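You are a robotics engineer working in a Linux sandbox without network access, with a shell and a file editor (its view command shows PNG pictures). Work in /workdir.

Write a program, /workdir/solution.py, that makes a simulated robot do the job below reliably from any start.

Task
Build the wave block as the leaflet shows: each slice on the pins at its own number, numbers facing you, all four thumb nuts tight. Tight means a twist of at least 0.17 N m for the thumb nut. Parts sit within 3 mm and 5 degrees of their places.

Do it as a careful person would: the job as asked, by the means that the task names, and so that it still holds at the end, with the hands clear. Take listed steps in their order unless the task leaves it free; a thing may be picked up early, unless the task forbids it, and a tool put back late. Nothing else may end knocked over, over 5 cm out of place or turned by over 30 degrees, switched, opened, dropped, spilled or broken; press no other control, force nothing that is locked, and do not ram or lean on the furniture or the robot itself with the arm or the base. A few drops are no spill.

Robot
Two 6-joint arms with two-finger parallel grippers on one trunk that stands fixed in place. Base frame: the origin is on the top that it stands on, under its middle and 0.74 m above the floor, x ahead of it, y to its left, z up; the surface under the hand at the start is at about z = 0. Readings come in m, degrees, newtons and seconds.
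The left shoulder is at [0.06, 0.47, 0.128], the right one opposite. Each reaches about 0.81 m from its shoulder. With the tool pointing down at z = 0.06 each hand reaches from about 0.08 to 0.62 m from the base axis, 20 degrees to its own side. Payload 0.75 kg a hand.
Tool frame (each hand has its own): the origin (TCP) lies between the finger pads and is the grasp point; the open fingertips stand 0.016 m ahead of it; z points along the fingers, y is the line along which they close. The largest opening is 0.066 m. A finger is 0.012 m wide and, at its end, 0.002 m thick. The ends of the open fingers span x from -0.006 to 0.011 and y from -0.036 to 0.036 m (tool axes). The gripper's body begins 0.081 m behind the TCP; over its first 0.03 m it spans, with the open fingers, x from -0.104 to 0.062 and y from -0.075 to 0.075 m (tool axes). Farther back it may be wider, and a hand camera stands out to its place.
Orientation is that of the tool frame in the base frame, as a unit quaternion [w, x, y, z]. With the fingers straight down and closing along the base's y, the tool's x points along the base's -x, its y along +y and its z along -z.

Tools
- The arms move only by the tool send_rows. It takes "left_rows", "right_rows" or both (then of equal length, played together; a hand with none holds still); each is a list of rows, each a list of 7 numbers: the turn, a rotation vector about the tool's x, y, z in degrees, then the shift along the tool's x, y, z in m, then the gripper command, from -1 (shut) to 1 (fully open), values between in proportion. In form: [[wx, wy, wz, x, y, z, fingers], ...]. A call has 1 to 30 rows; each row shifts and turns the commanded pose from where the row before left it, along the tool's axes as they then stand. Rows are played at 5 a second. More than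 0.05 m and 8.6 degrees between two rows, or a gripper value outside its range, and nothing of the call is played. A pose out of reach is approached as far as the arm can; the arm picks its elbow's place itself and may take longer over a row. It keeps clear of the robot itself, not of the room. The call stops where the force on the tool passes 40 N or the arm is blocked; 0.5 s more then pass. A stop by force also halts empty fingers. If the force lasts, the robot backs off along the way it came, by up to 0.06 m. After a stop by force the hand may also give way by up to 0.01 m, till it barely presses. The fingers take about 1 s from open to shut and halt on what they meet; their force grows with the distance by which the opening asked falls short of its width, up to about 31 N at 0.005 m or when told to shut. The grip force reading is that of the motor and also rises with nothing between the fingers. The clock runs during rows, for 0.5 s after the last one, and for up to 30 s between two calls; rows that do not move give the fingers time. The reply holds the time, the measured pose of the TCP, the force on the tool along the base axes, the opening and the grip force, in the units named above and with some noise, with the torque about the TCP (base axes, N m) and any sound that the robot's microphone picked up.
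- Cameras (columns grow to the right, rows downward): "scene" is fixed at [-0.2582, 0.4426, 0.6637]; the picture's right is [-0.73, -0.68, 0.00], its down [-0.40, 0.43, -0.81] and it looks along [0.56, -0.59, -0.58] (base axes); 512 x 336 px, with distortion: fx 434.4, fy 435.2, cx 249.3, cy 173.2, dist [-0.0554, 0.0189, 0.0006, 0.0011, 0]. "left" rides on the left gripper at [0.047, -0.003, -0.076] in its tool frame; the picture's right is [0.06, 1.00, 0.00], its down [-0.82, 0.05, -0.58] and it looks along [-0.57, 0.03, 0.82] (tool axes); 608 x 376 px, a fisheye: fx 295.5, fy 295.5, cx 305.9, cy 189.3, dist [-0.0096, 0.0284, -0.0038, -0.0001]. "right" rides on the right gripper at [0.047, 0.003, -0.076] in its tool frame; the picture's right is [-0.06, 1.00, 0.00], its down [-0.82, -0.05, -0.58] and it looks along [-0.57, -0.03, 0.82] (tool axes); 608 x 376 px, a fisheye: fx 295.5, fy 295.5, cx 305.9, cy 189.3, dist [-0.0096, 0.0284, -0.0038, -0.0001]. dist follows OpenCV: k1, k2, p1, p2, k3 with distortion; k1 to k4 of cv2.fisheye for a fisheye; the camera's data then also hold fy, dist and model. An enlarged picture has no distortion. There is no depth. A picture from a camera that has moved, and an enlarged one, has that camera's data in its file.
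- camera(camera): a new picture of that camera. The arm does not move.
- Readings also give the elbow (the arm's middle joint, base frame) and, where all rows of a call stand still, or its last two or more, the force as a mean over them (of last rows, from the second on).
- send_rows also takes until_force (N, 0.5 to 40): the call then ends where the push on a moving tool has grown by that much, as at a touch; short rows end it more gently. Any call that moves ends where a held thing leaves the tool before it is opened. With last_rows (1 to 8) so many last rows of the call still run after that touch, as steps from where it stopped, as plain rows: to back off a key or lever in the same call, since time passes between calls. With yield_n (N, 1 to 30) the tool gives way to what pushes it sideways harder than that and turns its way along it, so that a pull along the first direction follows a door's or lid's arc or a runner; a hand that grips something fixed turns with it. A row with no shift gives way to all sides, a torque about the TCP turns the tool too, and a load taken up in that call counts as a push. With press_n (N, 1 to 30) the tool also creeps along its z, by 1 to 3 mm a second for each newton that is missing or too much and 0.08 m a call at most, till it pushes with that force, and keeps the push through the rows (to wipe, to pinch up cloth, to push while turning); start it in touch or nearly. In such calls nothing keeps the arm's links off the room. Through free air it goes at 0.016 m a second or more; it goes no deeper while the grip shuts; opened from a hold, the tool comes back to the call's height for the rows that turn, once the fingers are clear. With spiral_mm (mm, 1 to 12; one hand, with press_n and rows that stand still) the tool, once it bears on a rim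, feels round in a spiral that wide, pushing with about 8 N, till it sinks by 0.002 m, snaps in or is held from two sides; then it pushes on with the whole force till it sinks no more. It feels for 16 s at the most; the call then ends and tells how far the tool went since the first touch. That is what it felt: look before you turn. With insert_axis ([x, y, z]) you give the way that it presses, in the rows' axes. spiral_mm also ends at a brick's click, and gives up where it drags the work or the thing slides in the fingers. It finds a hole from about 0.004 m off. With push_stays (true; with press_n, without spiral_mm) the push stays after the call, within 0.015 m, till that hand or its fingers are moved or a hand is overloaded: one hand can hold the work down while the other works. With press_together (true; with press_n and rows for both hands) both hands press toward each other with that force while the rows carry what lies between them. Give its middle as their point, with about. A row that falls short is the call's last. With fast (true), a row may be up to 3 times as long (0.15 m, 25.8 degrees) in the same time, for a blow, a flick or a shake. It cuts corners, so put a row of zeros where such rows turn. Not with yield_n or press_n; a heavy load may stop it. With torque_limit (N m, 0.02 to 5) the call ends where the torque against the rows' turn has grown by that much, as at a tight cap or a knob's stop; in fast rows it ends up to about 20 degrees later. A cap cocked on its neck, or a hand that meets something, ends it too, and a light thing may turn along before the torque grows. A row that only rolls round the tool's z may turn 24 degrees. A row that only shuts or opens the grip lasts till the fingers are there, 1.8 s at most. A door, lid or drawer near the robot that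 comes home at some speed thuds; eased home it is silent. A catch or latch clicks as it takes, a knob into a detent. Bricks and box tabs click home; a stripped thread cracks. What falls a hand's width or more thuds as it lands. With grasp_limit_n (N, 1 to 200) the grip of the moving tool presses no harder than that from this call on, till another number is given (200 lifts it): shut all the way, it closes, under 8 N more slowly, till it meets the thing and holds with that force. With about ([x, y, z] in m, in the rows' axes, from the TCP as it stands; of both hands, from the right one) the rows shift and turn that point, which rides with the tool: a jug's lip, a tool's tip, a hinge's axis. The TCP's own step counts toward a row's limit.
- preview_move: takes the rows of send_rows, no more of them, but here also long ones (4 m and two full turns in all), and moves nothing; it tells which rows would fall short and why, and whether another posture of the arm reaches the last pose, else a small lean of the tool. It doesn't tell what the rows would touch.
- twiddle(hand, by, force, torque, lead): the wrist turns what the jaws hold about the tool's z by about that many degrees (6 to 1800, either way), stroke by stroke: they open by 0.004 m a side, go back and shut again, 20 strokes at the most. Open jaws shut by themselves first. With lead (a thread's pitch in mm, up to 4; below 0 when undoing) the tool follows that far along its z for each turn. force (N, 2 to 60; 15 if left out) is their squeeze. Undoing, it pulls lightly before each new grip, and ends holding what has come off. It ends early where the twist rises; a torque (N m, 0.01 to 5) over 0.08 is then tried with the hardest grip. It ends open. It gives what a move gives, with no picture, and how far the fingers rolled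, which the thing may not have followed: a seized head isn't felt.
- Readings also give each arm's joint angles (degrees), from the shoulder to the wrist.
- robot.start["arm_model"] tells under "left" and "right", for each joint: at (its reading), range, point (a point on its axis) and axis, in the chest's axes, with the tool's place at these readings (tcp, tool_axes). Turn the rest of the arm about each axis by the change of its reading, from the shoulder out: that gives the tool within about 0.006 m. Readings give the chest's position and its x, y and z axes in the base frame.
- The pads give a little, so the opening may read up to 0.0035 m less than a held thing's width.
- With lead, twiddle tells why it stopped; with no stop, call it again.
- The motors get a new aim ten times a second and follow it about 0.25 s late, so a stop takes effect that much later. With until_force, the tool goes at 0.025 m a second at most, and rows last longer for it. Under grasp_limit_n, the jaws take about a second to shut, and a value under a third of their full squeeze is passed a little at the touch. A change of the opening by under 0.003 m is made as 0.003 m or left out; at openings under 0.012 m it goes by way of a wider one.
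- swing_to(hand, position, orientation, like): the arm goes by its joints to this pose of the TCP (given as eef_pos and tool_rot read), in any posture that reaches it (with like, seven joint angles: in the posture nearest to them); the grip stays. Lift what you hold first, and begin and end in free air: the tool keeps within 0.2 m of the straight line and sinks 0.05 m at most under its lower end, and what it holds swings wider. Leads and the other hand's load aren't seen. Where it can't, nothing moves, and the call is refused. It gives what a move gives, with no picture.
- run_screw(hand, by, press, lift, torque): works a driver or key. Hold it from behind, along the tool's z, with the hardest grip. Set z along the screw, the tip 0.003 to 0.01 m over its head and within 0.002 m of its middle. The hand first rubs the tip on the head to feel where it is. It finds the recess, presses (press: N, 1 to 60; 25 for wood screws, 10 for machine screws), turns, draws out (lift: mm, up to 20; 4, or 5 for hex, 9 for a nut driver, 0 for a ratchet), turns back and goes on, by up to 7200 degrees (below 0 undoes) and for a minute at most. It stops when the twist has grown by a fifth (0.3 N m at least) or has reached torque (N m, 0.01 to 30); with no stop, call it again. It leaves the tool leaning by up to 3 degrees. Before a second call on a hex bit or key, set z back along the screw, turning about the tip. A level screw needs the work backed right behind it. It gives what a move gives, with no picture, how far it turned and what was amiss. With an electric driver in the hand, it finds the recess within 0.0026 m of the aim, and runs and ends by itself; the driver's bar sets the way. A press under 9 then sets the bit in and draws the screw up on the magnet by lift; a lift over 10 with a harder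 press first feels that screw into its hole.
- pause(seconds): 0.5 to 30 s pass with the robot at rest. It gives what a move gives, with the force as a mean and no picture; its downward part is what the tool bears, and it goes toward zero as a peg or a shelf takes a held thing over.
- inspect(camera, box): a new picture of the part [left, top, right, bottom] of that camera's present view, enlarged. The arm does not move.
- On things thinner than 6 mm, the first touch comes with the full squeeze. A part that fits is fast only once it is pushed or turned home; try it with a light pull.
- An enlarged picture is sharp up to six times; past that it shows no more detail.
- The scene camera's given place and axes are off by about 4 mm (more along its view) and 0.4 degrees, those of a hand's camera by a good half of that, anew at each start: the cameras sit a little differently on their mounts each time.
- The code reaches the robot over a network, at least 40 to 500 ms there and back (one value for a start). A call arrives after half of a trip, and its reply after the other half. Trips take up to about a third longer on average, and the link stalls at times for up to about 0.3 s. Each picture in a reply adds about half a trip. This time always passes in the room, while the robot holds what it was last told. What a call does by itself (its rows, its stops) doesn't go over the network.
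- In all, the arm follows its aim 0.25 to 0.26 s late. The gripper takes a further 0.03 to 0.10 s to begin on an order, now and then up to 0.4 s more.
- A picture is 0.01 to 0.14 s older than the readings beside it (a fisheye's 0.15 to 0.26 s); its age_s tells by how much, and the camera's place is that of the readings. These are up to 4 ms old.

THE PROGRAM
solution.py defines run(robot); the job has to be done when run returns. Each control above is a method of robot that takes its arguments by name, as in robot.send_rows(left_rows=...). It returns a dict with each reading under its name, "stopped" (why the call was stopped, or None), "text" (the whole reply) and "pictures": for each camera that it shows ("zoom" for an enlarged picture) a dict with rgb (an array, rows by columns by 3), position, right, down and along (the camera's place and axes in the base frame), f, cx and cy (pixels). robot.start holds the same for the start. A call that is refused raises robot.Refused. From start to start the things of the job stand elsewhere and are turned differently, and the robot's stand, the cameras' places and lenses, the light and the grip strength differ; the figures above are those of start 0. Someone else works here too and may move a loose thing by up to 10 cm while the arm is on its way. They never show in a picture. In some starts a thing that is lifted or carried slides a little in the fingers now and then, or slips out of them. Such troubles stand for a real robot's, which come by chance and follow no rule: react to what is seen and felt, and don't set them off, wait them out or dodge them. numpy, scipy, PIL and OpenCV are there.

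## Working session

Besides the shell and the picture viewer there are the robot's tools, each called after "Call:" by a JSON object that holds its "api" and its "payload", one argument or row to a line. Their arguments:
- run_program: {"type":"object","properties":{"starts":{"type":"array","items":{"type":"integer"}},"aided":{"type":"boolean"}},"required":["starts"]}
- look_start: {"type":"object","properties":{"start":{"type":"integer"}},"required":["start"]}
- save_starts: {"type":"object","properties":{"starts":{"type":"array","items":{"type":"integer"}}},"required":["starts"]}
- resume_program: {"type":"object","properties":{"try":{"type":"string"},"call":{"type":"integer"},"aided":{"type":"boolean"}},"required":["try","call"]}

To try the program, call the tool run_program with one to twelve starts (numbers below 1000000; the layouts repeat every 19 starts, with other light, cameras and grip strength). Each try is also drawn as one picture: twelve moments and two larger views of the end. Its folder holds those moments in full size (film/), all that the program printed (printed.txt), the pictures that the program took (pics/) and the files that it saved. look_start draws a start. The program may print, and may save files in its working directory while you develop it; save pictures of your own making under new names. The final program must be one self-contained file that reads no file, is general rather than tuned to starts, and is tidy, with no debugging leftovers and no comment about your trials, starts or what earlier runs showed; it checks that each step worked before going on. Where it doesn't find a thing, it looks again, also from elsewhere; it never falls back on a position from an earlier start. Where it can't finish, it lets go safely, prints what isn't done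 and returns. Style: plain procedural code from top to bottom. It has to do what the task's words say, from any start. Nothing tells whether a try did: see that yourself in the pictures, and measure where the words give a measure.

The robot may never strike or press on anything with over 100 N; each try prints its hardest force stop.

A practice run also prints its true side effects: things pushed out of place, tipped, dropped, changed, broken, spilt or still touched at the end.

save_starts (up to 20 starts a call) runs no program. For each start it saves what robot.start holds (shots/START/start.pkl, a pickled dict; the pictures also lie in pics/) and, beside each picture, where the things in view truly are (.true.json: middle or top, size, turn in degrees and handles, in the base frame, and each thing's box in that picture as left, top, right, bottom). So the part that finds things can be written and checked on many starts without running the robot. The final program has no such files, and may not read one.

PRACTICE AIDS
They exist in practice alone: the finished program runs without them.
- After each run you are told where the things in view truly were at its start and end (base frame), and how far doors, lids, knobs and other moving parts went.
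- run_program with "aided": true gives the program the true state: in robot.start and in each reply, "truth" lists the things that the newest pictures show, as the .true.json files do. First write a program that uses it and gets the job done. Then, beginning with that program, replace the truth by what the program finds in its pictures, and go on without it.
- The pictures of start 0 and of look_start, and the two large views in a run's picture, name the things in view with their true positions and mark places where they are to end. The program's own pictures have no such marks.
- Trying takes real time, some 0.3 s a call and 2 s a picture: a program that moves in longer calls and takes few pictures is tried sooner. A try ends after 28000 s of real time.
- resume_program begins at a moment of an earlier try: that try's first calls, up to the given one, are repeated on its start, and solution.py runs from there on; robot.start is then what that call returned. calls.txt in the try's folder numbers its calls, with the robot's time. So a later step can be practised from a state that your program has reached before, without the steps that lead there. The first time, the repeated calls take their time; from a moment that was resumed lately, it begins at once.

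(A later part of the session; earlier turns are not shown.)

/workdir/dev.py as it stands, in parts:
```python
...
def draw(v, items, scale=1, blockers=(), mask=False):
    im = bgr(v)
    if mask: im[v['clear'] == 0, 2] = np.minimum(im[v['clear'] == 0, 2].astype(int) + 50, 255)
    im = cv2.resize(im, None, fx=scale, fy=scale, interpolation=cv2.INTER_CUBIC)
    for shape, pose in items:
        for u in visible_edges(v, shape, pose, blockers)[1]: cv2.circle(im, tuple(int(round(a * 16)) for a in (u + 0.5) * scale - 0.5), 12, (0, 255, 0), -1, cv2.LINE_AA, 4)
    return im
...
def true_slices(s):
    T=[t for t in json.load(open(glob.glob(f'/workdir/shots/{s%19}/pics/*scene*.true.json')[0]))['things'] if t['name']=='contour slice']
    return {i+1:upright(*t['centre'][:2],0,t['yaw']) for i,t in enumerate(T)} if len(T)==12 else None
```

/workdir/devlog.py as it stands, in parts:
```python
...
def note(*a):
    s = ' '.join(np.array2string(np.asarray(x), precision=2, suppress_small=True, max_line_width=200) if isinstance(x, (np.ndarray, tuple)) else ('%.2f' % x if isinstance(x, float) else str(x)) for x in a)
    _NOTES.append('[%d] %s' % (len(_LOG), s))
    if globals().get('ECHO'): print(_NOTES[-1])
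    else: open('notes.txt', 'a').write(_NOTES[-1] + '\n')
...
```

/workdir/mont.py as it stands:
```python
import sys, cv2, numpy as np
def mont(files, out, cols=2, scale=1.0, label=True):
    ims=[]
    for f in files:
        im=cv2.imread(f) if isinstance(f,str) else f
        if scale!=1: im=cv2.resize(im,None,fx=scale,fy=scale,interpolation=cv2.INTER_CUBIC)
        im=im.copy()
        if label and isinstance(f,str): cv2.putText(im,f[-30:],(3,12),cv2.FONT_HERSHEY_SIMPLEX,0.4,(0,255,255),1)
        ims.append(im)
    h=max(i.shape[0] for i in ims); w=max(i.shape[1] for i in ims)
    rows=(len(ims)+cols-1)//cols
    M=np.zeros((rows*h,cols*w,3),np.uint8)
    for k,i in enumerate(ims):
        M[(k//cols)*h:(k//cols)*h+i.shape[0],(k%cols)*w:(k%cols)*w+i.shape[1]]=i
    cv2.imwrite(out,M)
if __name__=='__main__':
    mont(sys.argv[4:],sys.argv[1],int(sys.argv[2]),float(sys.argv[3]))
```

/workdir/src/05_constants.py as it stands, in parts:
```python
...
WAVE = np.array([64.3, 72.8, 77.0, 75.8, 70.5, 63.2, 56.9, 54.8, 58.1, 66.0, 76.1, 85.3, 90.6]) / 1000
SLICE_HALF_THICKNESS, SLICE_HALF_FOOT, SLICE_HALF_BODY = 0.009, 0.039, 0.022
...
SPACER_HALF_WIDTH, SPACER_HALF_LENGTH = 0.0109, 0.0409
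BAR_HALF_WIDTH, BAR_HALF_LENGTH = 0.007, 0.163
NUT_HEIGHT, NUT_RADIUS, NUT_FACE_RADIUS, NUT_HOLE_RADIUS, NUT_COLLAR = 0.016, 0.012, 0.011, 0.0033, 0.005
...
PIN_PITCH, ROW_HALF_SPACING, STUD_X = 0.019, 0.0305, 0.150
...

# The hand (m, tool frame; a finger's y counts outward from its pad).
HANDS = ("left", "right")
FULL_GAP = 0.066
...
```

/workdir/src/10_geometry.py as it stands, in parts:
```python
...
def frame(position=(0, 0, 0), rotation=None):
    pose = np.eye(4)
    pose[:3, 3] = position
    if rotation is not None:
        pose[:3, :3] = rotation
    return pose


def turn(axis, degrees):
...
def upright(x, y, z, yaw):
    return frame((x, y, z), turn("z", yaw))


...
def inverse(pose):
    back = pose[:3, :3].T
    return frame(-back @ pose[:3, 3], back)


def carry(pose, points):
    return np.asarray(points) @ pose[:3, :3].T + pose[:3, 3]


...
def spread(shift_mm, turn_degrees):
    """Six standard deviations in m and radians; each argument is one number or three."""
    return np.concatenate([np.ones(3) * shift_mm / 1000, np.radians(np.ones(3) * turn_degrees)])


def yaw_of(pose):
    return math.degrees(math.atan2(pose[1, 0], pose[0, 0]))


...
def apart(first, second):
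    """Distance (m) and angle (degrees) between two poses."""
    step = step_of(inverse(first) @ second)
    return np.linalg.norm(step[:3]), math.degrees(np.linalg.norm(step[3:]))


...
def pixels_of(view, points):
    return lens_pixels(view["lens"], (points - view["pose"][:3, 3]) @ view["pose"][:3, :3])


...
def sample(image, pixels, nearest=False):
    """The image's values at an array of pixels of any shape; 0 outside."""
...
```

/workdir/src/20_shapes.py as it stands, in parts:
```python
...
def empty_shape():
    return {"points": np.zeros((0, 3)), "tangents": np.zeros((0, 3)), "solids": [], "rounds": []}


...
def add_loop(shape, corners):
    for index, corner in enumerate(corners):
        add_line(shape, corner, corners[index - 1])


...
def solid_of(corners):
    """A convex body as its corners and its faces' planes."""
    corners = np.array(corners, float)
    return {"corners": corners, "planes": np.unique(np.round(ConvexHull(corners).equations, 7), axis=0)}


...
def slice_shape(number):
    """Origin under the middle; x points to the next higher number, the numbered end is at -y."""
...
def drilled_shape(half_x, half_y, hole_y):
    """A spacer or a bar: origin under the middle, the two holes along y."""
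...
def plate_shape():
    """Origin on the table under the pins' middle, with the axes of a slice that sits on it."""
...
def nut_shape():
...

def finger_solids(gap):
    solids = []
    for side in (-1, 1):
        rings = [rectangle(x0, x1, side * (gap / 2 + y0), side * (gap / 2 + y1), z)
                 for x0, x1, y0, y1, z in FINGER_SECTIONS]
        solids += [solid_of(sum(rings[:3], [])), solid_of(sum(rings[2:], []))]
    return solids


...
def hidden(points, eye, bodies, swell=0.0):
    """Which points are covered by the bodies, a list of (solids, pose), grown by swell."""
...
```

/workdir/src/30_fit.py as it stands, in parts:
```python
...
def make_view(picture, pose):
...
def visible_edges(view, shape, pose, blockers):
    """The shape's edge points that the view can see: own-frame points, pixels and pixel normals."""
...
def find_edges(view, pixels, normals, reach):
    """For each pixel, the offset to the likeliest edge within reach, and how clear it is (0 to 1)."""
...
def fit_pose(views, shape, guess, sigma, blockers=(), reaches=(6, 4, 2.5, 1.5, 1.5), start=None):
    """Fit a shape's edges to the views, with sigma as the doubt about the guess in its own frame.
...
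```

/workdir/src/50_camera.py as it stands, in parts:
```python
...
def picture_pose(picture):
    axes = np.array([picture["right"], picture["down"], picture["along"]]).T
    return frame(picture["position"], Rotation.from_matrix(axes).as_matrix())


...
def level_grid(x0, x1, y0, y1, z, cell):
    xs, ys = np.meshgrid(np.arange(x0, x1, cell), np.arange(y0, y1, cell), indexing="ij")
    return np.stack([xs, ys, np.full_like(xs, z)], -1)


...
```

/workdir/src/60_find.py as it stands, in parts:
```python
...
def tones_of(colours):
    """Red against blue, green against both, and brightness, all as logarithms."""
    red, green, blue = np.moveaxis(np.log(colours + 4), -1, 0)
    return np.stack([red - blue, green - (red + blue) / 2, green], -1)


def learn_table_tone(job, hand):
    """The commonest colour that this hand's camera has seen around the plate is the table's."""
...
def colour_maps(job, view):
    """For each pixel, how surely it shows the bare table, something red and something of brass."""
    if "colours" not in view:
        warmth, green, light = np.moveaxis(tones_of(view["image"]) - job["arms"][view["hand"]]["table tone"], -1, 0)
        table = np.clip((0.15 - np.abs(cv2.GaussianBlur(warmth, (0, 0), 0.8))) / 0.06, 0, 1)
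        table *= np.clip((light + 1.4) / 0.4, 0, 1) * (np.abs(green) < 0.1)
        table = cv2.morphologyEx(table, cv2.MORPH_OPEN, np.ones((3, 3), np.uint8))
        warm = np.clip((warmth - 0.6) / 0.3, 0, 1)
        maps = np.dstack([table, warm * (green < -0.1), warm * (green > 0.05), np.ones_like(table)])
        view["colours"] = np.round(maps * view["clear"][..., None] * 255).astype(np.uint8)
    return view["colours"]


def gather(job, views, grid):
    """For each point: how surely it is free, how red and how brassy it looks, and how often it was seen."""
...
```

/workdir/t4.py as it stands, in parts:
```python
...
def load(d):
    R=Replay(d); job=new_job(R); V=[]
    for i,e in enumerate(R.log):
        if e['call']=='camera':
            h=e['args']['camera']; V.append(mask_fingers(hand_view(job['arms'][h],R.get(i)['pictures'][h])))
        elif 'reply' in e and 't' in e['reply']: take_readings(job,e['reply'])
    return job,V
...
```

View /workdir/v/a.png

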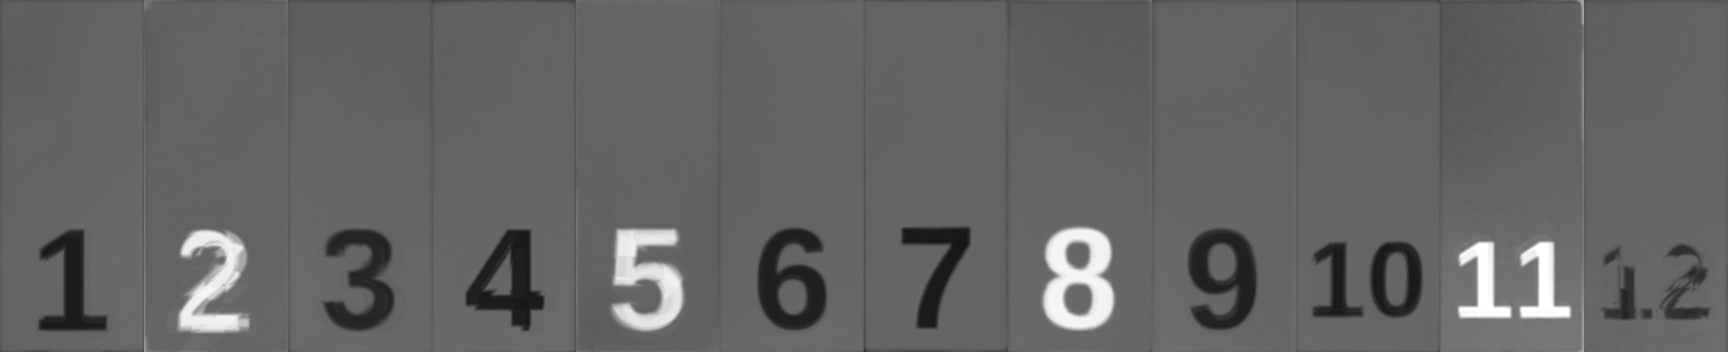

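```bash
cd /workdir; python3 - <<'E'
p='src/60_find.py'; s=open(p).read()
a=s.index('        table = np.clip((0.15'); b=s.index('        table = cv2.morph')
s=s[:a]+'''        smooth = cv2.GaussianBlur(warmth, (0, 0), 1.0)
        table = np.clip(np.minimum((0.06 - smooth) / 0.03, (smooth + 0.12) / 0.05), 0, 1)
        table *= np.clip((light + 0.65) / 0.2, 0, 1) * (np.abs(green) < 0.1)
'''+s[b:]; open(p,'w').write(s)
E
cat > t10.py <<'E'
exec(open('dev.py').read())
def leaf(w,L,a):
    s=empty_shape(); c,z=L*math.cos(math.radians(a)),L*math.sin(math.radians(a))
    add_loop(s,[(-w/2,0,0),(w/2,0,0),(w/2,c,z),(-w/2,c,z)]); return s
ims=[]
for s in (13,1,18,8):
    job=pickle.load(open(f'runs/006_start{s}/cal.pkl','rb'))
    for h in HANDS: learn_table_tone(job,h)
    g=level_grid(0.47,0.74,-0.45,0.25,0.001,0.002); f=gather(job,job['views'],g)[0]
    m=cv2.morphologyEx(cv2.morphologyEx((f<0.5).astype(np.uint8),cv2.MORPH_OPEN,np.ones((2,2))),cv2.MORPH_CLOSE,np.ones((3,3)))
    m[g[...,0]>0.66]=0; m=cv2.morphologyEx(m,cv2.MORPH_OPEN,np.ones((3,3)))
    n,lab,st,_=cv2.connectedComponentsWithStats(m); P=g[lab==1+np.argmax(st[1:,4])][:,:2]
    (cx,cy),(a,b),ang=cv2.minAreaRect(P.astype(np.float32)); print(s,cx,cy,a,b,ang)
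    w=max(a,b); yaw=-90+((ang+45)%90-45); T=upright(cx,cy,0,yaw)@frame((0,-min(a,b)/2,0))
    st0=pickle.load(open(f'shots/{s}/start.pkl','rb'))['pictures']['scene']; sv=make_view(st0,picture_pose(st0))
    best=[]
    for al in range(44,76,2):
        for L in np.arange(0.2,0.32,0.005):
            S=leaf(w,L,al); sc=[]
            for v in job['views']+[sv]:
                p,u,nr=visible_edges(v,S,T,[])
                if len(u): o,c=find_edges(v,u,nr,4); sc+=list((c*np.exp(-(o/3)**2))[p[:,2]>0.03])
            best.append((np.mean(sc),al,L))
    best.sort(reverse=True); print(T[:2,3],yaw,np.array(best[:4])*[1,1,1000]); S=leaf(w,best[0][2],best[0][1])
    ims+=[draw(sv,[(S,T)]),draw(job['views'][7],[(S,T)]),draw(job['views'][23],[(S,T)])]
mont(ims[:6],'v/a.png',3)
E
python3 t10.py
```

```text
13 0.578000009059906 -0.0559999942779541 0.6000000238418579 0.1599999964237213 90.0
[ 0.5  -0.06] -90.0 [[  0.34  52.   205.  ]
 [  0.33  50.   205.  ]
 [  0.33  50.   210.  ]
 [  0.33  54.   300.  ]]
1 0.590999960899353 -0.1629999876022339 0.4259999990463257 0.1340000033378601 90.0
[ 0.52 -0.16] -90.0 [[  0.43  62.   300.  ]
 [  0.42  64.   305.  ]
 [  0.42  60.   275.  ]
 [  0.42  60.   300.  ]]
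18 0.5929999947547913 -0.14300000667572021 0.421999990940094 0.12999999523162842 90.0
[ 0.53 -0.14] -90.0 [[  0.55  64.   295.  ]
 [  0.54  64.   270.  ]
 [  0.54  62.   295.  ]
 [  0.53  64.   265.  ]]
8 0.5900000333786011 -0.1469999998807907 0.4220000207424164 0.13599997758865356 90.0
[ 0.52 -0.15] -90.0 [[  0.66  64.   310.  ]
 [  0.63  64.   305.  ]
 [  0.63  64.   315.  ]
 [  0.61  64.   300.  ]]
```

View /workdir/v/a.png

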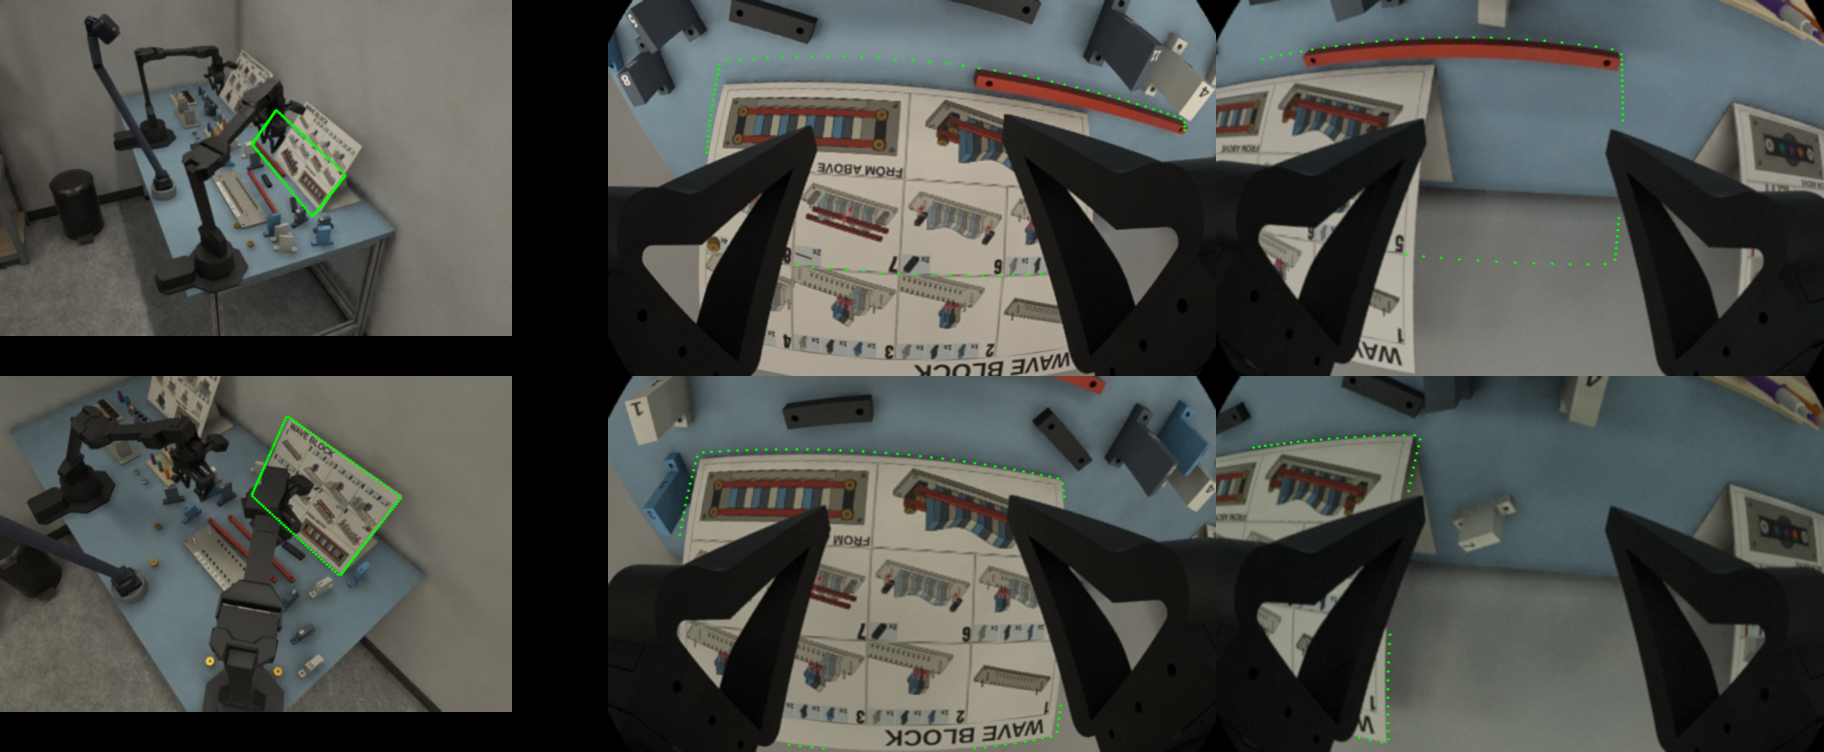

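```bash
cd /workdir; python3 - <<'E'
p='src/05_constants.py'; s=open(p).read()
s=s.replace('''
# The hand (m''','''LEAFLET_HALF_WIDTH, LEAFLET_TOP, LEAFLET_DEPTH = 0.211, (0.125, 0.272), 0.16
KIT = {"slice": 12, "spacer": 2, "bar": 2, "nut": 4}

# The printed figures as strokes (mm), and how warm the white, grey and blue slices look beside the table.
FIGURES = {
    "0": [[(0, 5.5), (2.3, 4), (3.1, 0), (2.3, -4), (0, -5.5), (-2.3, -4), (-3.1, 0), (-2.3, 4), (0, 5.5)]],
    "1": [[(-3, 3.3), (0.3, 5.4), (0.3, -5.4)], [(-3.1, -5.4), (3.4, -5.4)]],
    "2": [[(-3, 3), (-2, 5), (0, 5.5), (2.2, 4.8), (3, 3), (2, 0.6), (-1.5, -2.4), (-3.2, -5.4), (3.5, -5.4)]],
    "3": [[(-3, 3.4), (-1.8, 5.1), (0, 5.5), (2.3, 4.7), (2.8, 2.8), (1.6, 0.7), (-0.7, 0.1), (1.6, -0.3),
           (3.2, -2.6), (2.3, -4.8), (0, -5.5), (-2.2, -4.8), (-3.3, -3)]],
    "4": [[(2, -5.6), (2, 5.4), (1, 5.4), (-3.8, -2.6), (4, -2.6)]],
    "5": [[(3, 5.4), (-2.5, 5.4), (-2.9, 0), (0, 1.2), (2.4, 0.3), (3.3, -2), (2.3, -4.7), (0, -5.5),
           (-2.2, -4.8), (-3.2, -3.2)]],
    "6": [[(2.8, 4), (1.5, 5.3), (0, 5.5), (-2.2, 4), (-3.1, 0), (-2.3, -4.2), (0, -5.5), (2.3, -4.6), (3.2, -2),
           (2.3, 0.4), (0.2, 1.2), (-2.8, -0.5)]],
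    "7": [[(-3.4, 5.4), (3.2, 5.4), (0.2, 0), (-1, -5.6)]],
    "8": [[(0, 0.3), (-2.3, 1.3), (-2.8, 3.2), (-1.8, 5.1), (1.8, 5.1), (2.8, 3.2), (2.3, 1.3), (0, 0.3), (-2.6, -0.8),
           (-3.2, -2.8), (-2, -5.1), (2, -5.1), (3.2, -2.8), (2.6, -0.8), (0, 0.3)]],
    "9": [[(-2.8, -4), (-1.5, -5.3), (0, -5.5), (2.2, -4), (3.1, 0), (2.3, 4.2), (0, 5.5), (-2.3, 4.6), (-3.2, 2),
           (-2.3, -0.4), (-0.2, -1.2), (2.8, 0.5)]],
}
SLICE_WARMTH = {1: 0.33, 2: 0.09, 0: -0.28}

# The hand (m''',1); open(p,'w').write(s)
p='src/20_shapes.py'; s=open(p).read()
s=s.replace('''def finger_solids(gap):''','''def leaflet_shape():
    """Origin under the middle of the leaning sheet's lower edge, with y pointing away from the reader."""
    shape = empty_shape()
    half = LEAFLET_HALF_WIDTH
    sheet = [(-half, 0, 0), (half, 0, 0), (half, *LEAFLET_TOP), (-half, *LEAFLET_TOP)]
    add_loop(shape, sheet)
    shape["solids"].append(solid_of(sheet + [(-half, LEAFLET_DEPTH, 0), (half, LEAFLET_DEPTH, 0)]))
    return shape


def kit_shapes():
    shapes = {number: slice_shape(number) for number in range(1, 13)}
    low = shapes[1]["points"][:, 2] < WAVE.min() - 0.003
    shapes["slice"] = dict(shapes[7], points=shapes[1]["points"][low], tangents=shapes[1]["tangents"][low])
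    shapes["spacer"] = drilled_shape(SPACER_HALF_WIDTH, SPACER_HALF_LENGTH, ROW_HALF_SPACING)
    shapes["bar"] = drilled_shape(BAR_HALF_WIDTH, BAR_HALF_LENGTH, STUD_X)
    return {**shapes, "nut": nut_shape(), "plate": plate_shape(), "leaflet": leaflet_shape()}


def finger_solids(gap):''',1); open(p,'w').write(s)
E
cat >> src/60_find.py <<'E'


def block_pattern(half_x, half_y, yaw, rim_weight=0.8):
    """Weights that average a block's footprint and take off the average of a rim around it."""
    reach = int((math.hypot(half_x, half_y) + 0.012) / MAP_CELL)
    cells = (np.indices((2 * reach + 1,) * 2).transpose(1, 2, 0) - reach) * MAP_CELL
    local = np.abs(cells @ turn("z", yaw)[:2, :2])
    beyond = np.maximum(local[..., 0] - half_x, local[..., 1] - half_y)
    inside, rim = np.clip(0.3 - beyond / MAP_CELL, 0, 1), (beyond > 0.002) & (beyond < 0.009)
    return (inside / inside.sum() - rim_weight * rim / rim.sum()).astype(np.float32)


def likely_places(grid, layers, yaws, least, most=30):
    """The best places of a stack of blocks; a layer is (map, weight, half_x, half_y, shift along y)."""
    scores = []
    for yaw in yaws:
        score = 0
        for occupied, weight, half_x, half_y, shift in layers:
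            match = cv2.filter2D(occupied, -1, block_pattern(half_x, half_y, yaw), borderType=cv2.BORDER_REPLICATE)
            score = score + weight * np.roll(match, np.round(turn("z", yaw)[:2, 1] * -shift / MAP_CELL).astype(int), (0, 1))
        scores.append(score)
    best, which = np.max(scores, axis=0), np.argmax(scores, axis=0)
    peaks = np.argwhere((best >= cv2.dilate(best, np.ones((7, 7), np.uint8))) & (best > least))
    places = [(best[x, y], upright(*grid[x, y, :2], 0, yaws[which[x, y]])) for x, y in peaks]
    return sorted(places, key=lambda place: -place[0])[:most]


def bodies_of(parts, but=None):
    return [(part["shape"]["solids"], part["pose"]) for part in parts if part is not but]


def best_views(views, shape, pose, blockers, count):
    """The views that show most of a thing at this pose, and largest."""
    points = carry(pose, shape["points"][::4])
    rated = []
    for view in views:
        eye = view["pose"][:3, 3]
        seen = sample(view["clear"], pixels_of(view, points), True) > 0
        if seen.mean() > 0.3:
            share = np.mean(seen & ~hidden(points, eye, blockers))
            sight = eye - pose[:3, 3]
            rated.append((share ** 2 * view["lens"]["f"] * sight[2] / (sight @ sight), share, view))
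    return [view for _, share, view in sorted(rated, key=lambda rate: -rate[0])[:count] if share > 0.3]


def fit_in_views(views, shape, guess, blockers, sigma):
    """One pose for all good views, then each view's own; returns the pose, its support and the own fits."""
    views = best_views(views, shape, guess, blockers, 4)
    if not views:
        return guess, 0.0, []
    pose = fit_pose(views, shape, guess, sigma, blockers, (6, 4, 3, 2))["pose"]
    fits = [(view, fit_pose([view], shape, pose, spread(1.2, 0.5), blockers, (2.5, 1.5))) for view in views]
    supports = sorted(fit["support"] * min(1.0, fit["count"] / 25) for _, fit in fits)
    return pose, float(np.mean(supports[-2:])), [(view, fit["pose"]) for view, fit in fits]


def number_pattern(number):
    """The print on a slice's top, in cells of 1 mm over x and y, without the outermost millimetre."""
    canvas = np.zeros((176, 72), np.float32)
    text = str(number)
    size = 1.0 if len(text) == 1 else 0.76
    for index, figure in enumerate(text):
        middle = (9 + 7.4 * (index - (len(text) - 1) / 2), 9)
        strokes = [np.round((np.array(stroke) * size + middle) * 4 - 0.5).astype(np.int32) for stroke in FIGURES[figure]]
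        cv2.polylines(canvas, strokes, False, 1.0, round(8 * size))
    pattern = cv2.GaussianBlur(cv2.resize(canvas, (18, 44), interpolation=cv2.INTER_AREA), (0, 0), 0.6).T[1:-1, 1:-1]
    return pattern if number % 3 == 2 else -pattern


def number_scores(job, view, pose, blockers):
    """How well the top of a slice at this pose matches each number, as it stands and turned round."""
    scores = np.zeros((12, 2))
    grid = level_grid(-0.0075, 0.008, -0.0205, 0.021, 0, 0.001)
    for number in range(1, 13):
        grid[..., 2] = np.interp(grid[..., 0], (-SLICE_HALF_THICKNESS, SLICE_HALF_THICKNESS), WAVE[number - 1:number + 1])
        pattern = number_pattern(number)
        for flip in (0, 1):
            points = carry(pose @ upright(0, 0, 0, 180 * flip), grid)
            pixels = pixels_of(view, points)
            seen = sample(view["clear"], pixels, True) > 0
            if seen[:, :18].mean() < 0.7 or hidden(points[8, 4:14:3], view["pose"][:3, 3], blockers).any():
                continue
            tones = tones_of(sample(view["image"], pixels)[seen]) - job["arms"][view["hand"]]["table tone"]
            match = np.corrcoef(tones[:, 2] + 1e-6 * pattern[seen], pattern[seen])[0, 1]
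            scores[number - 1, flip] = match - 2 * max(abs(np.median(tones[:, 0]) - SLICE_WARMTH[number % 3]) - 0.06, 0)
    return scores


def new_part(job, kind, pose, number=None):
    return {"kind": kind, "number": number, "shape": job["shapes"][number or kind], "pose": pose, "place": None}


def name_of(part):
    return f"slice {part['number']}" if part["number"] else f"a {part['kind']}"


def overlap(first, second):
    """Whether two parts would run into each other by more than 2 mm."""
    for one, other in ((first, second), (second, first)):
        corners = np.vstack([solid["corners"] for solid in one["shape"]["solids"]])
        inner = corners.mean(0) + np.linspace(0, 0.9, 10)[:, None, None] * (corners - corners.mean(0))
        points = carry(inverse(other["pose"]) @ one["pose"], inner.reshape(-1, 3))
        for solid in other["shape"]["solids"]:
            if np.any((points @ solid["planes"][:, :3].T + solid["planes"][:, 3]).max(1) < -0.002):
                return True
    return False


def candidates_in(job, views, area):
    """Kinds and rough poses of what may lie in an area (x0, x1, y0, y1), the likeliest first."""
    grid = level_grid(*area, 0, MAP_CELL).astype(np.float32)
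    free, red, brass, seen = gather(job, views, grid + np.float32([0, 0, 0.009]))
    low, high = (1 - free) * (seen > 0.5), 1 - gather(job, views, grid + np.float32([0, 0, 0.04]))[0]
    yaws = np.arange(0, 180, 7.5)
    stacks = {
        "slice": ([(low, 0.5, SLICE_HALF_THICKNESS, SLICE_HALF_FOOT, 0),
                   (high, 0.5, SLICE_HALF_THICKNESS, SLICE_HALF_BODY, 0)], yaws),
        "spacer": ([(low * (1 - red), 1.0, SPACER_HALF_WIDTH, SPACER_HALF_LENGTH, 0),
                    (high, -0.4, SLICE_HALF_THICKNESS, SLICE_HALF_BODY, 0)], yaws),
        "bar": ([(red, 1.0, BAR_HALF_WIDTH, BAR_HALF_LENGTH, 0)], np.arange(0, 180, 2.0)),
        "nut": ([(brass, 1.0, 0.85 * NUT_RADIUS, 0.85 * NUT_RADIUS, 0)], [0.0]),
    }
    found = [(score, kind, pose) for kind, (layers, turns) in stacks.items()
             for score, pose in likely_places(grid, layers, turns, 0.3, 2 * KIT[kind] + 8)]
    return sorted(found, key=lambda candidate: -candidate[0])


def search(job, views, area, known):
    """The parts that these views show in an area, besides the known ones."""
    found, fixed = [], known + job["fixtures"]
    for score, kind, guess in candidates_in(job, views, area):
        part = new_part(job, kind, guess)
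        if any(overlap(part, other) for other in fixed + [other for other in found if other["support"] > 0.6]):
            continue
        sigma = spread((4, 6, 0.8), (0.2, 0.2, 5))
        blockers = bodies_of(found + fixed)
        part["pose"], part["support"], fits = fit_in_views(views, part["shape"], guess, blockers, sigma)
        if kind == "slice" and fits:
            scores = np.sort([number_scores(job, view, pose, blockers) for view, pose in fits], axis=0)[-2:].mean(0)
            index, flip = np.unravel_index(np.argmax(scores), scores.shape)
            part.update(new_part(job, kind, part["pose"] @ upright(0, 0, 0, 180 * flip), int(index) + 1))
            part["support"] = min(part["support"], scores.max()) + 0.1
            note('   slice', index+1, scores.max(), np.sort(scores.ravel())[-2])
        note('  cand', kind, float(score), part['pose'][:3,3]*1000, yaw_of(part['pose']), float(part['support']), len(fits))
        if part["support"] > 0.4:
            found.append(part)
    kept = []
    for part in sorted(found, key=lambda part: -part["support"]):
        alike = [other for other in known + kept if (other["kind"], other["number"]) == (part["kind"], part["number"])]
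        if len(alike) < (1 if part["number"] else KIT[part["kind"]]) and not any(overlap(part, other) for other in kept):
            kept.append(part)
    return kept


def find_leaflet(job, views):
    """The leaflet behind the plate as a fixture, or None."""
    grid = level_grid(0.3, 0.9, -0.7, 0.35, 0.002, MAP_CELL).astype(np.float32)
    occupied = cv2.morphologyEx(1 - gather(job, views, grid)[0], cv2.MORPH_CLOSE, np.ones((3, 3), np.uint8))
    layers = [(occupied, 0.5, LEAFLET_HALF_WIDTH, depth, depth) for depth in (0.02, 0.05)]
    shape, best = job["shapes"]["leaflet"], (0.35, None)
    for _, guess in likely_places(grid, layers, np.arange(-120, -59, 2.0), 0.3, 3):
        fit = fit_pose(views, shape, guess, spread((8, 8, 0.5), (1, 0.2, 2)), (), (8, 6, 4, 3))
        note('  leaflet', guess[:2,3], fit['pose'][:2,3], yaw_of(fit['pose']), fit['support'])
        if fit["support"] > best[0]:
            best = fit["support"], new_part(job, "leaflet", upright(*fit["pose"][:2, 3], 0, yaw_of(fit["pose"])))
    return best[1]
E
cat >> src/05_constants.py <<'E'

# The top on which the work lies (m).
WORK_AREA, MAP_CELL = (0.02, 0.74, -0.62, 0.42), 0.002
E
cat > t11.py <<'E'
exec(open('dev.py').read())
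for s in map(int,sys.argv[2:]):
    ECHO=sys.argv[1]=='v'
    if not ECHO: note=lambda *a:None
    job=pickle.load(open(f'runs/006_start{s}/cal.pkl','rb')); t=time.time(); job['shapes']=kit_shapes()
    for h in HANDS: learn_table_tone(job,h)
    L=find_leaflet(job,job['views']); job['fixtures']=[new_part(job,'plate',job['plate'])]+([L] if L else [])
    P=search(job,job['views'],WORK_AREA,[]); T=true_slices(s)
    print(s,'leaflet',L and L['pose'][:2,3],{k:sum(p['kind']==k for p in P) for k in KIT},round(time.time()-t,1),'min support',{k:round(min([p['support'] for p in P if p['kind']==k],default=0),2) for k in KIT})
    print('   ',[(p['number'],round(apart(p['pose'],T[p['number']])[0]*1000,1),round(apart(p['pose'],T[p['number']])[1])) for p in sorted(P,key=lambda p:p['number'] or 0) if p['number']])
E
python3 t11.py v 13 | sed 's/np.float64//g'
```

```text
[0]   leaflet [ 0.53 -0.15] [ 0.53 -0.15] -90.22 0.54
[0]   leaflet [0.74 0.35] [0.74 0.35] -90.36 0.53
[0]   leaflet [0.73 0.31] [0.74 0.31] -90.38 0.51
[0]   cand spacer 0.98 [420.69 -88.59   0.85] 174.47 0.90 4
[0]   cand spacer 0.93 [ 451.16 -278.83    0.62] 158.41 0.92 4
[0]   cand nut 0.92 [138.84 -49.45  -0.73] 0.39 0.86 4
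[0]    slice 11 0.89 0.53
[0]   cand slice 0.90 [419.6   28.8    0.57] -87.48 0.93 4
[0]   cand nut 0.89 [151.74 141.16   0.64] 0.66 0.81 4
[0]   cand bar 0.88 [ 370.93 -158.8    -0.37] 177.19 0.93 4
[0]    slice 8 0.95 0.45
[0]   cand slice 0.87 [ 486.73 -445.3    -1.1 ] -90.03 0.96 4
[0]    slice 9 0.96 0.83
[0]   cand slice 0.87 [312.49 155.78   1.24] -62.88 0.83 4
[0]    slice 5 0.95 0.60
[0]   cand slice 0.87 [ 422.59 -379.21    0.56] -72.37 0.94 4
[0]    slice 2 0.87 0.36
[0]   cand slice 0.87 [205.21 228.6    1.66] -83.44 0.97 4
[0]   cand nut 0.86 [ 197.32 -310.28   -1.05] -0.02 0.81 4
[0]   cand nut 0.83 [ 205.16 -418.67   -0.56] 0.16 0.86 4
[0]    slice 7 0.93 0.33
[0]   cand slice 0.82 [387.23 217.16   0.37] 106.50 0.88 4
[0]    slice 6 0.92 0.73
[0]   cand slice 0.81 [304.27  97.12   2.15] -102.99 0.86 4
[0]    slice 3 0.90 0.39
[0]   cand slice 0.81 [ 443.51 -510.35    0.15] -105.93 0.92 4
[0]    slice 4 0.94 0.47
[0]   cand slice 0.76 [433.99 125.45   0.58] -91.00 0.92 4
[0]   cand bar 0.72 [505.83  77.73   0.77] -0.45 0.93 4
[0]    slice 12 0.90 0.22
[0]   cand slice 0.69 [ 308.31 -391.78    0.12] -89.99 0.88 4
[0]    slice 10 0.39 0.34
[0]   cand slice 0.64 [ 318.42 -434.02   -0.33] -85.30 0.49 4
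[0]    slice 10 0.94 0.41
[0]   cand slice 0.61 [ 306.29 -490.4    -0.72] -121.42 0.86 4
[0]    slice 1 0.00 0.00
[0]   cand slice 0.55 [673.87 405.79   0.  ] 95.38 0.10 1
[0]    slice 2 0.23 0.18
[0]   cand slice 0.51 [407.56 312.92   0.2 ] -14.40 0.33 4
[0]    slice 10 0.12 0.01
[0]   cand slice 0.50 [340.57 296.38  -0.15] -95.30 0.22 4
[0]    slice 5 0.33 0.29
[0]   cand slice 0.50 [  66.93 -375.57    1.09] -91.83 0.43 4
[0]    slice 2 0.41 0.35
[0]   cand slice 0.49 [ 29.46 -22.43  -0.15] -43.04 0.35 3
[0]    slice 11 -0.01 -0.02
[0]   cand slice 0.49 [393.59 294.7    0.26] -80.66 0.09 4
[0]    slice 5 0.13 0.12
[0]   cand slice 0.49 [31.01 24.88  0.39] -143.20 0.23 4
[0]    slice 7 0.09 -0.01
[0]   cand slice 0.49 [319.1  309.16  -0.11] 179.32 0.19 4
[0]    slice 11 0.25 0.22
[0]   cand slice 0.49 [38.57 -8.91  0.24] -29.60 0.35 4
[0]    slice 5 0.09 0.09
[0]   cand slice 0.48 [319.5  384.68  -0.05] -0.68 0.19 4
[0]    slice 7 0.38 0.19
[0]   cand slice 0.45 [563.03 407.47   0.31] 80.10 0.42 4
13 leaflet [ 0.53 -0.15] {'slice': 11, 'spacer': 2, 'bar': 2, 'nut': 4} 12.5 min support {'slice': 0.83, 'spacer': 0.9, 'bar': 0.93, 'nut': 0.81}
    [(2, (1.7), 0), (3, (5.1), 1), (4, (2.8), 0), (5, (4.6), 1), (6, (2.4), 0), (7, (1.9), 0), (8, (4.2), 0), (9, (1.8), 1), (10, (5.9), 0), (11, (3.5), 0), (12, (4.8), 0)]
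```

```bash
cd /workdir; python3 - <<'E'
p='src/60_find.py'; s=open(p).read()
a=s.index('def search(job'); b=s.index('def find_leaflet')
s=s[:a]+'''def examine(job, views, kind, guess, others):
    """A part of this kind fitted near the guess, with the support that the views give it."""
    part, blockers = new_part(job, kind, guess), bodies_of(others)
    part["pose"], support, fits = fit_in_views(views, part["shape"], guess, blockers, spread((4, 6, 0.8), (0.2, 0.2, 5)))
    if kind == "slice" and support > 0.4:
        scores = np.sort([number_scores(job, view, pose, blockers) for view, pose in fits], axis=0)[-2:].mean(0)
        index, flip = np.unravel_index(np.argmax(scores), scores.shape)
        part = new_part(job, kind, part["pose"] @ upright(0, 0, 0, 180 * flip), int(index) + 1)
        support = min(support, scores.max())
    note('  cand', kind, part['number'], part['pose'][:3,3]*1000, yaw_of(part['pose']), float(support), len(fits))
    return dict(part, support=support)


def lacking(parts, kind):
    return KIT[kind] - sum(part["kind"] == kind for part in parts)


def search(job, views, area, known):
    """The parts that these views show in an area, besides the known ones."""
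    found, candidates = [], candidates_in(job, views, area)
    jogs = [upright(x, y, 0, yaw) for x, y, yaw in ((0, 0, 0), (0.005, 0, 0), (-0.005, 0, 0), (0, 0.008, 0),
                                                    (0, -0.008, 0), (0, 0, 12), (0, 0, -12))]
    for tries, least in ((jogs[:1], 0.72), (jogs, 0.6)):
        for _, kind, guess in candidates:
            others = known + found + job["fixtures"]
            if not lacking(others, kind) or any(overlap(new_part(job, kind, guess), other, 0.005) for other in others):
                continue
            part = max((examine(job, views, kind, guess @ jog, others) for jog in tries), key=lambda part: part["support"])
            taken = part["number"] and any(other["number"] == part["number"] for other in others)
            if part["support"] > least and not taken and not any(overlap(part, other, 0.002) for other in others):
                found.append(part)
    return found


'''+s[b:]
s=s.replace('''def overlap(first, second):
    """Whether two parts would run into each other by more than 2 mm."""
''','''def overlap(first, second, depth):
    """Whether two parts would run into each other by more than this depth."""
''').replace(".max(1) < -0.002)",".max(1) < -depth)")
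s=s.replace("grid = level_grid(0.3, 0.9, -0.7, 0.35, 0.002, MAP_CELL)","grid = level_grid(0.3, 0.8, -0.6, 0.3, 0.002, MAP_CELL)").replace("0.3, 3):","0.3, 1):")
open(p,'w').write(s)
E
python3 t11.py q 0 1 3 5 8 13 17 18 | sed 's/np.float64//g'
```

```text
0 leaflet [ 0.45 -0.14] {'slice': 12, 'spacer': 2, 'bar': 2, 'nut': 4} 14.9 min support {'slice': 0.62, 'spacer': 0.83, 'bar': 0.93, 'nut': 0.77}
    [(1, (3.9), 0), (2, (1.6), 0), (3, (5.4), 1), (4, (2.9), 1), (5, (4.8), 0), (6, (3.6), 1), (7, (3.7), 1), (8, (4.9), 0), (9, (3.2), 0), (10, (5.3), 1), (11, (3.5), 1), (12, (3.9), 1)]
1 leaflet [ 0.53 -0.17] {'slice': 11, 'spacer': 2, 'bar': 2, 'nut': 4} 29.2 min support {'slice': 0.61, 'spacer': 0.89, 'bar': 0.89, 'nut': 0.78}
    [(1, (3.1), 0), (2, (2.3), 0), (3, (3.8), 1), (4, (0.6), 0), (5, (2.1), 0), (6, (2.2), 1), (7, (1.0), 1), (8, (2.2), 0), (9, (0.4), 0), (11, (0.4), 0), (12, (2.5), 0)]
3 leaflet [ 0.52 -0.15] {'slice': 11, 'spacer': 2, 'bar': 2, 'nut': 4} 24.1 min support {'slice': 0.64, 'spacer': 0.91, 'bar': 0.89, 'nut': 0.75}
    [(1, (9.2), 1), (2, (3.9), 1), (3, (11.2), 1), (4, (5.4), 1), (5, (10.3), 1), (6, (5.7), 1), (7, (7.2), 1), (8, (10.2), 1), (9, (4.7), 0), (11, (6.2), 0), (12, (10.1), 0)]
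5 leaflet [ 0.53 -0.15] {'slice': 12, 'spacer': 2, 'bar': 2, 'nut': 4} 13.8 min support {'slice': 0.72, 'spacer': 0.89, 'bar': 0.92, 'nut': 0.76}
    [(1, (3.9), 1), (2, (5.0), 1), (3, (6.0), 0), (4, (4.9), 0), (5, (3.9), 1), (6, (4.1), 0), (7, (5.9), 1), (8, (4.6), 1), (9, (2.8), 2), (10, (4.4), 0), (11, (5.8), 1), (12, (2.7), 0)]
8 leaflet [ 0.52 -0.15] {'slice': 11, 'spacer': 2, 'bar': 2, 'nut': 4} 21.9 min support {'slice': 0.72, 'spacer': 0.91, 'bar': 0.93, 'nut': 0.8}
    [(2, (5.4), 0), (3, (10.7), 0), (4, (6.2), 0), (5, (9.8), 1), (6, (5.8), 0), (7, (5.9), 1), (8, (10.3), 1), (9, (5.6), 0), (10, (10.4), 1), (11, (6.9), 0), (12, (9.5), 1)]
13 leaflet [ 0.53 -0.15] {'slice': 11, 'spacer': 2, 'bar': 2, 'nut': 4} 26.3 min support {'slice': 0.73, 'spacer': 0.9, 'bar': 0.93, 'nut': 0.81}
    [(2, (1.7), 0), (3, (5.1), 1), (4, (2.8), 0), (5, (4.6), 1), (6, (2.4), 0), (7, (1.9), 0), (8, (4.2), 0), (9, (1.8), 1), (10, (5.9), 0), (11, (3.5), 0), (12, (4.8), 0)]
17 leaflet [ 0.53 -0.09] {'slice': 12, 'spacer': 2, 'bar': 2, 'nut': 4} 13.1 min support {'slice': 0.71, 'spacer': 0.91, 'bar': 0.93, 'nut': 0.77}
    [(1, (4.3), 0), (2, (3.2), 0), (3, (4.0), 1), (4, (2.8), 2), (5, (4.6), 0), (6, (3.3), 0), (7, (1.7), 2), (8, (4.5), 0), (9, (2.5), 0), (10, (4.7), 0), (11, (3.3), 0), (12, (5.5), 0)]
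18 leaflet [ 0.53 -0.15] {'slice': 12, 'spacer': 2, 'bar': 2, 'nut': 4} 14.1 min support {'slice': 0.67, 'spacer': 0.91, 'bar': 0.93, 'nut': 0.77}
    [(1, (1.4), 0), (2, (4.8), 0), (3, (1.0), 0), (4, (2.5), 0), (5, (1.8), 1), (6, (3.9), 0), (7, (4.3), 0), (8, (0.9), 0), (9, (4.3), 1), (10, (1.5), 0), (11, (2.9), 0), (12, (2.0), 0)]
```

```bash
cd /workdir; cat > t12.py <<'E'
exec(open('dev.py').read()); ims=[]
for s,n,sh in ((1,10,(-2,0)),(3,10,(-9,0)),(8,1,(-9,0)),(13,1,(-4,-1))):
    job=pickle.load(open(f'runs/006_start{s}/cal.pkl','rb')); job['shapes']=kit_shapes()
    for h in HANDS: learn_table_tone(job,h)
    T=true_slices(s); T={k:frame((sh[0]/1000,sh[1]/1000,0))@T[k] for k in T}; O=[new_part(job,'slice',T[k],k) for k in T if k!=n]
    C=[c for c in candidates_in(job,job['views'],(0.15,0.45,-0.6,-0.3)) if c[1]=='slice' and apart(c[2],T[n])[0]<0.03]
    print(s,T[n][:2,3]*1000,yaw_of(T[n]),[(round(float(c[0]),2),c[2][:2,3]*1000,round(yaw_of(c[2]))) for c in C])
    p=examine(job,job['views'],'slice',T[n],O)
    for v in best_views(job['views'],p['shape'],p['pose'],bodies_of(O),4):
        u=pixels_of(v,T[n][:3,3]+[0,0,0.03]).astype(int); im=np.pad(draw(v,[(p['shape'],p['pose'])],2,bodies_of(O)),((160,160),(160,160),(0,0))); ims.append(im[2*u[1]:2*u[1]+320,2*u[0]:2*u[0]+320])
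mont(ims,'v/a.png',4)
E
python3 t12.py
```

```text
1 [ 256. -512.] -95.0 [(0.6, array([ 260., -506.]), 82), (0.56, array([ 260., -516.]), 98)]
[0]   cand slice 10 [ 258.93 -509.89   -0.81] -94.98 0.47 4
3 [ 225. -512.] -87.0 [(0.59, array([ 226., -512.]), 90)]
[0]   cand slice 10 [ 223.22 -514.2    -1.14] -84.98 0.36 4
8 [ 250. -437.] -115.0 [(0.77, array([ 248., -436.]), 68)]
[0]   cand slice 1 [ 248.54 -436.31   -0.61] -115.58 0.48 4
13 [ 319. -431.] -89.0 [(0.64, array([ 320., -434.]), 98), (0.51, array([ 332., -420.]), 0), (0.47, array([ 318., -410.]), 128)]
[0]   cand slice 1 [ 318.33 -431.35   -0.19] -90.02 0.81 4
```

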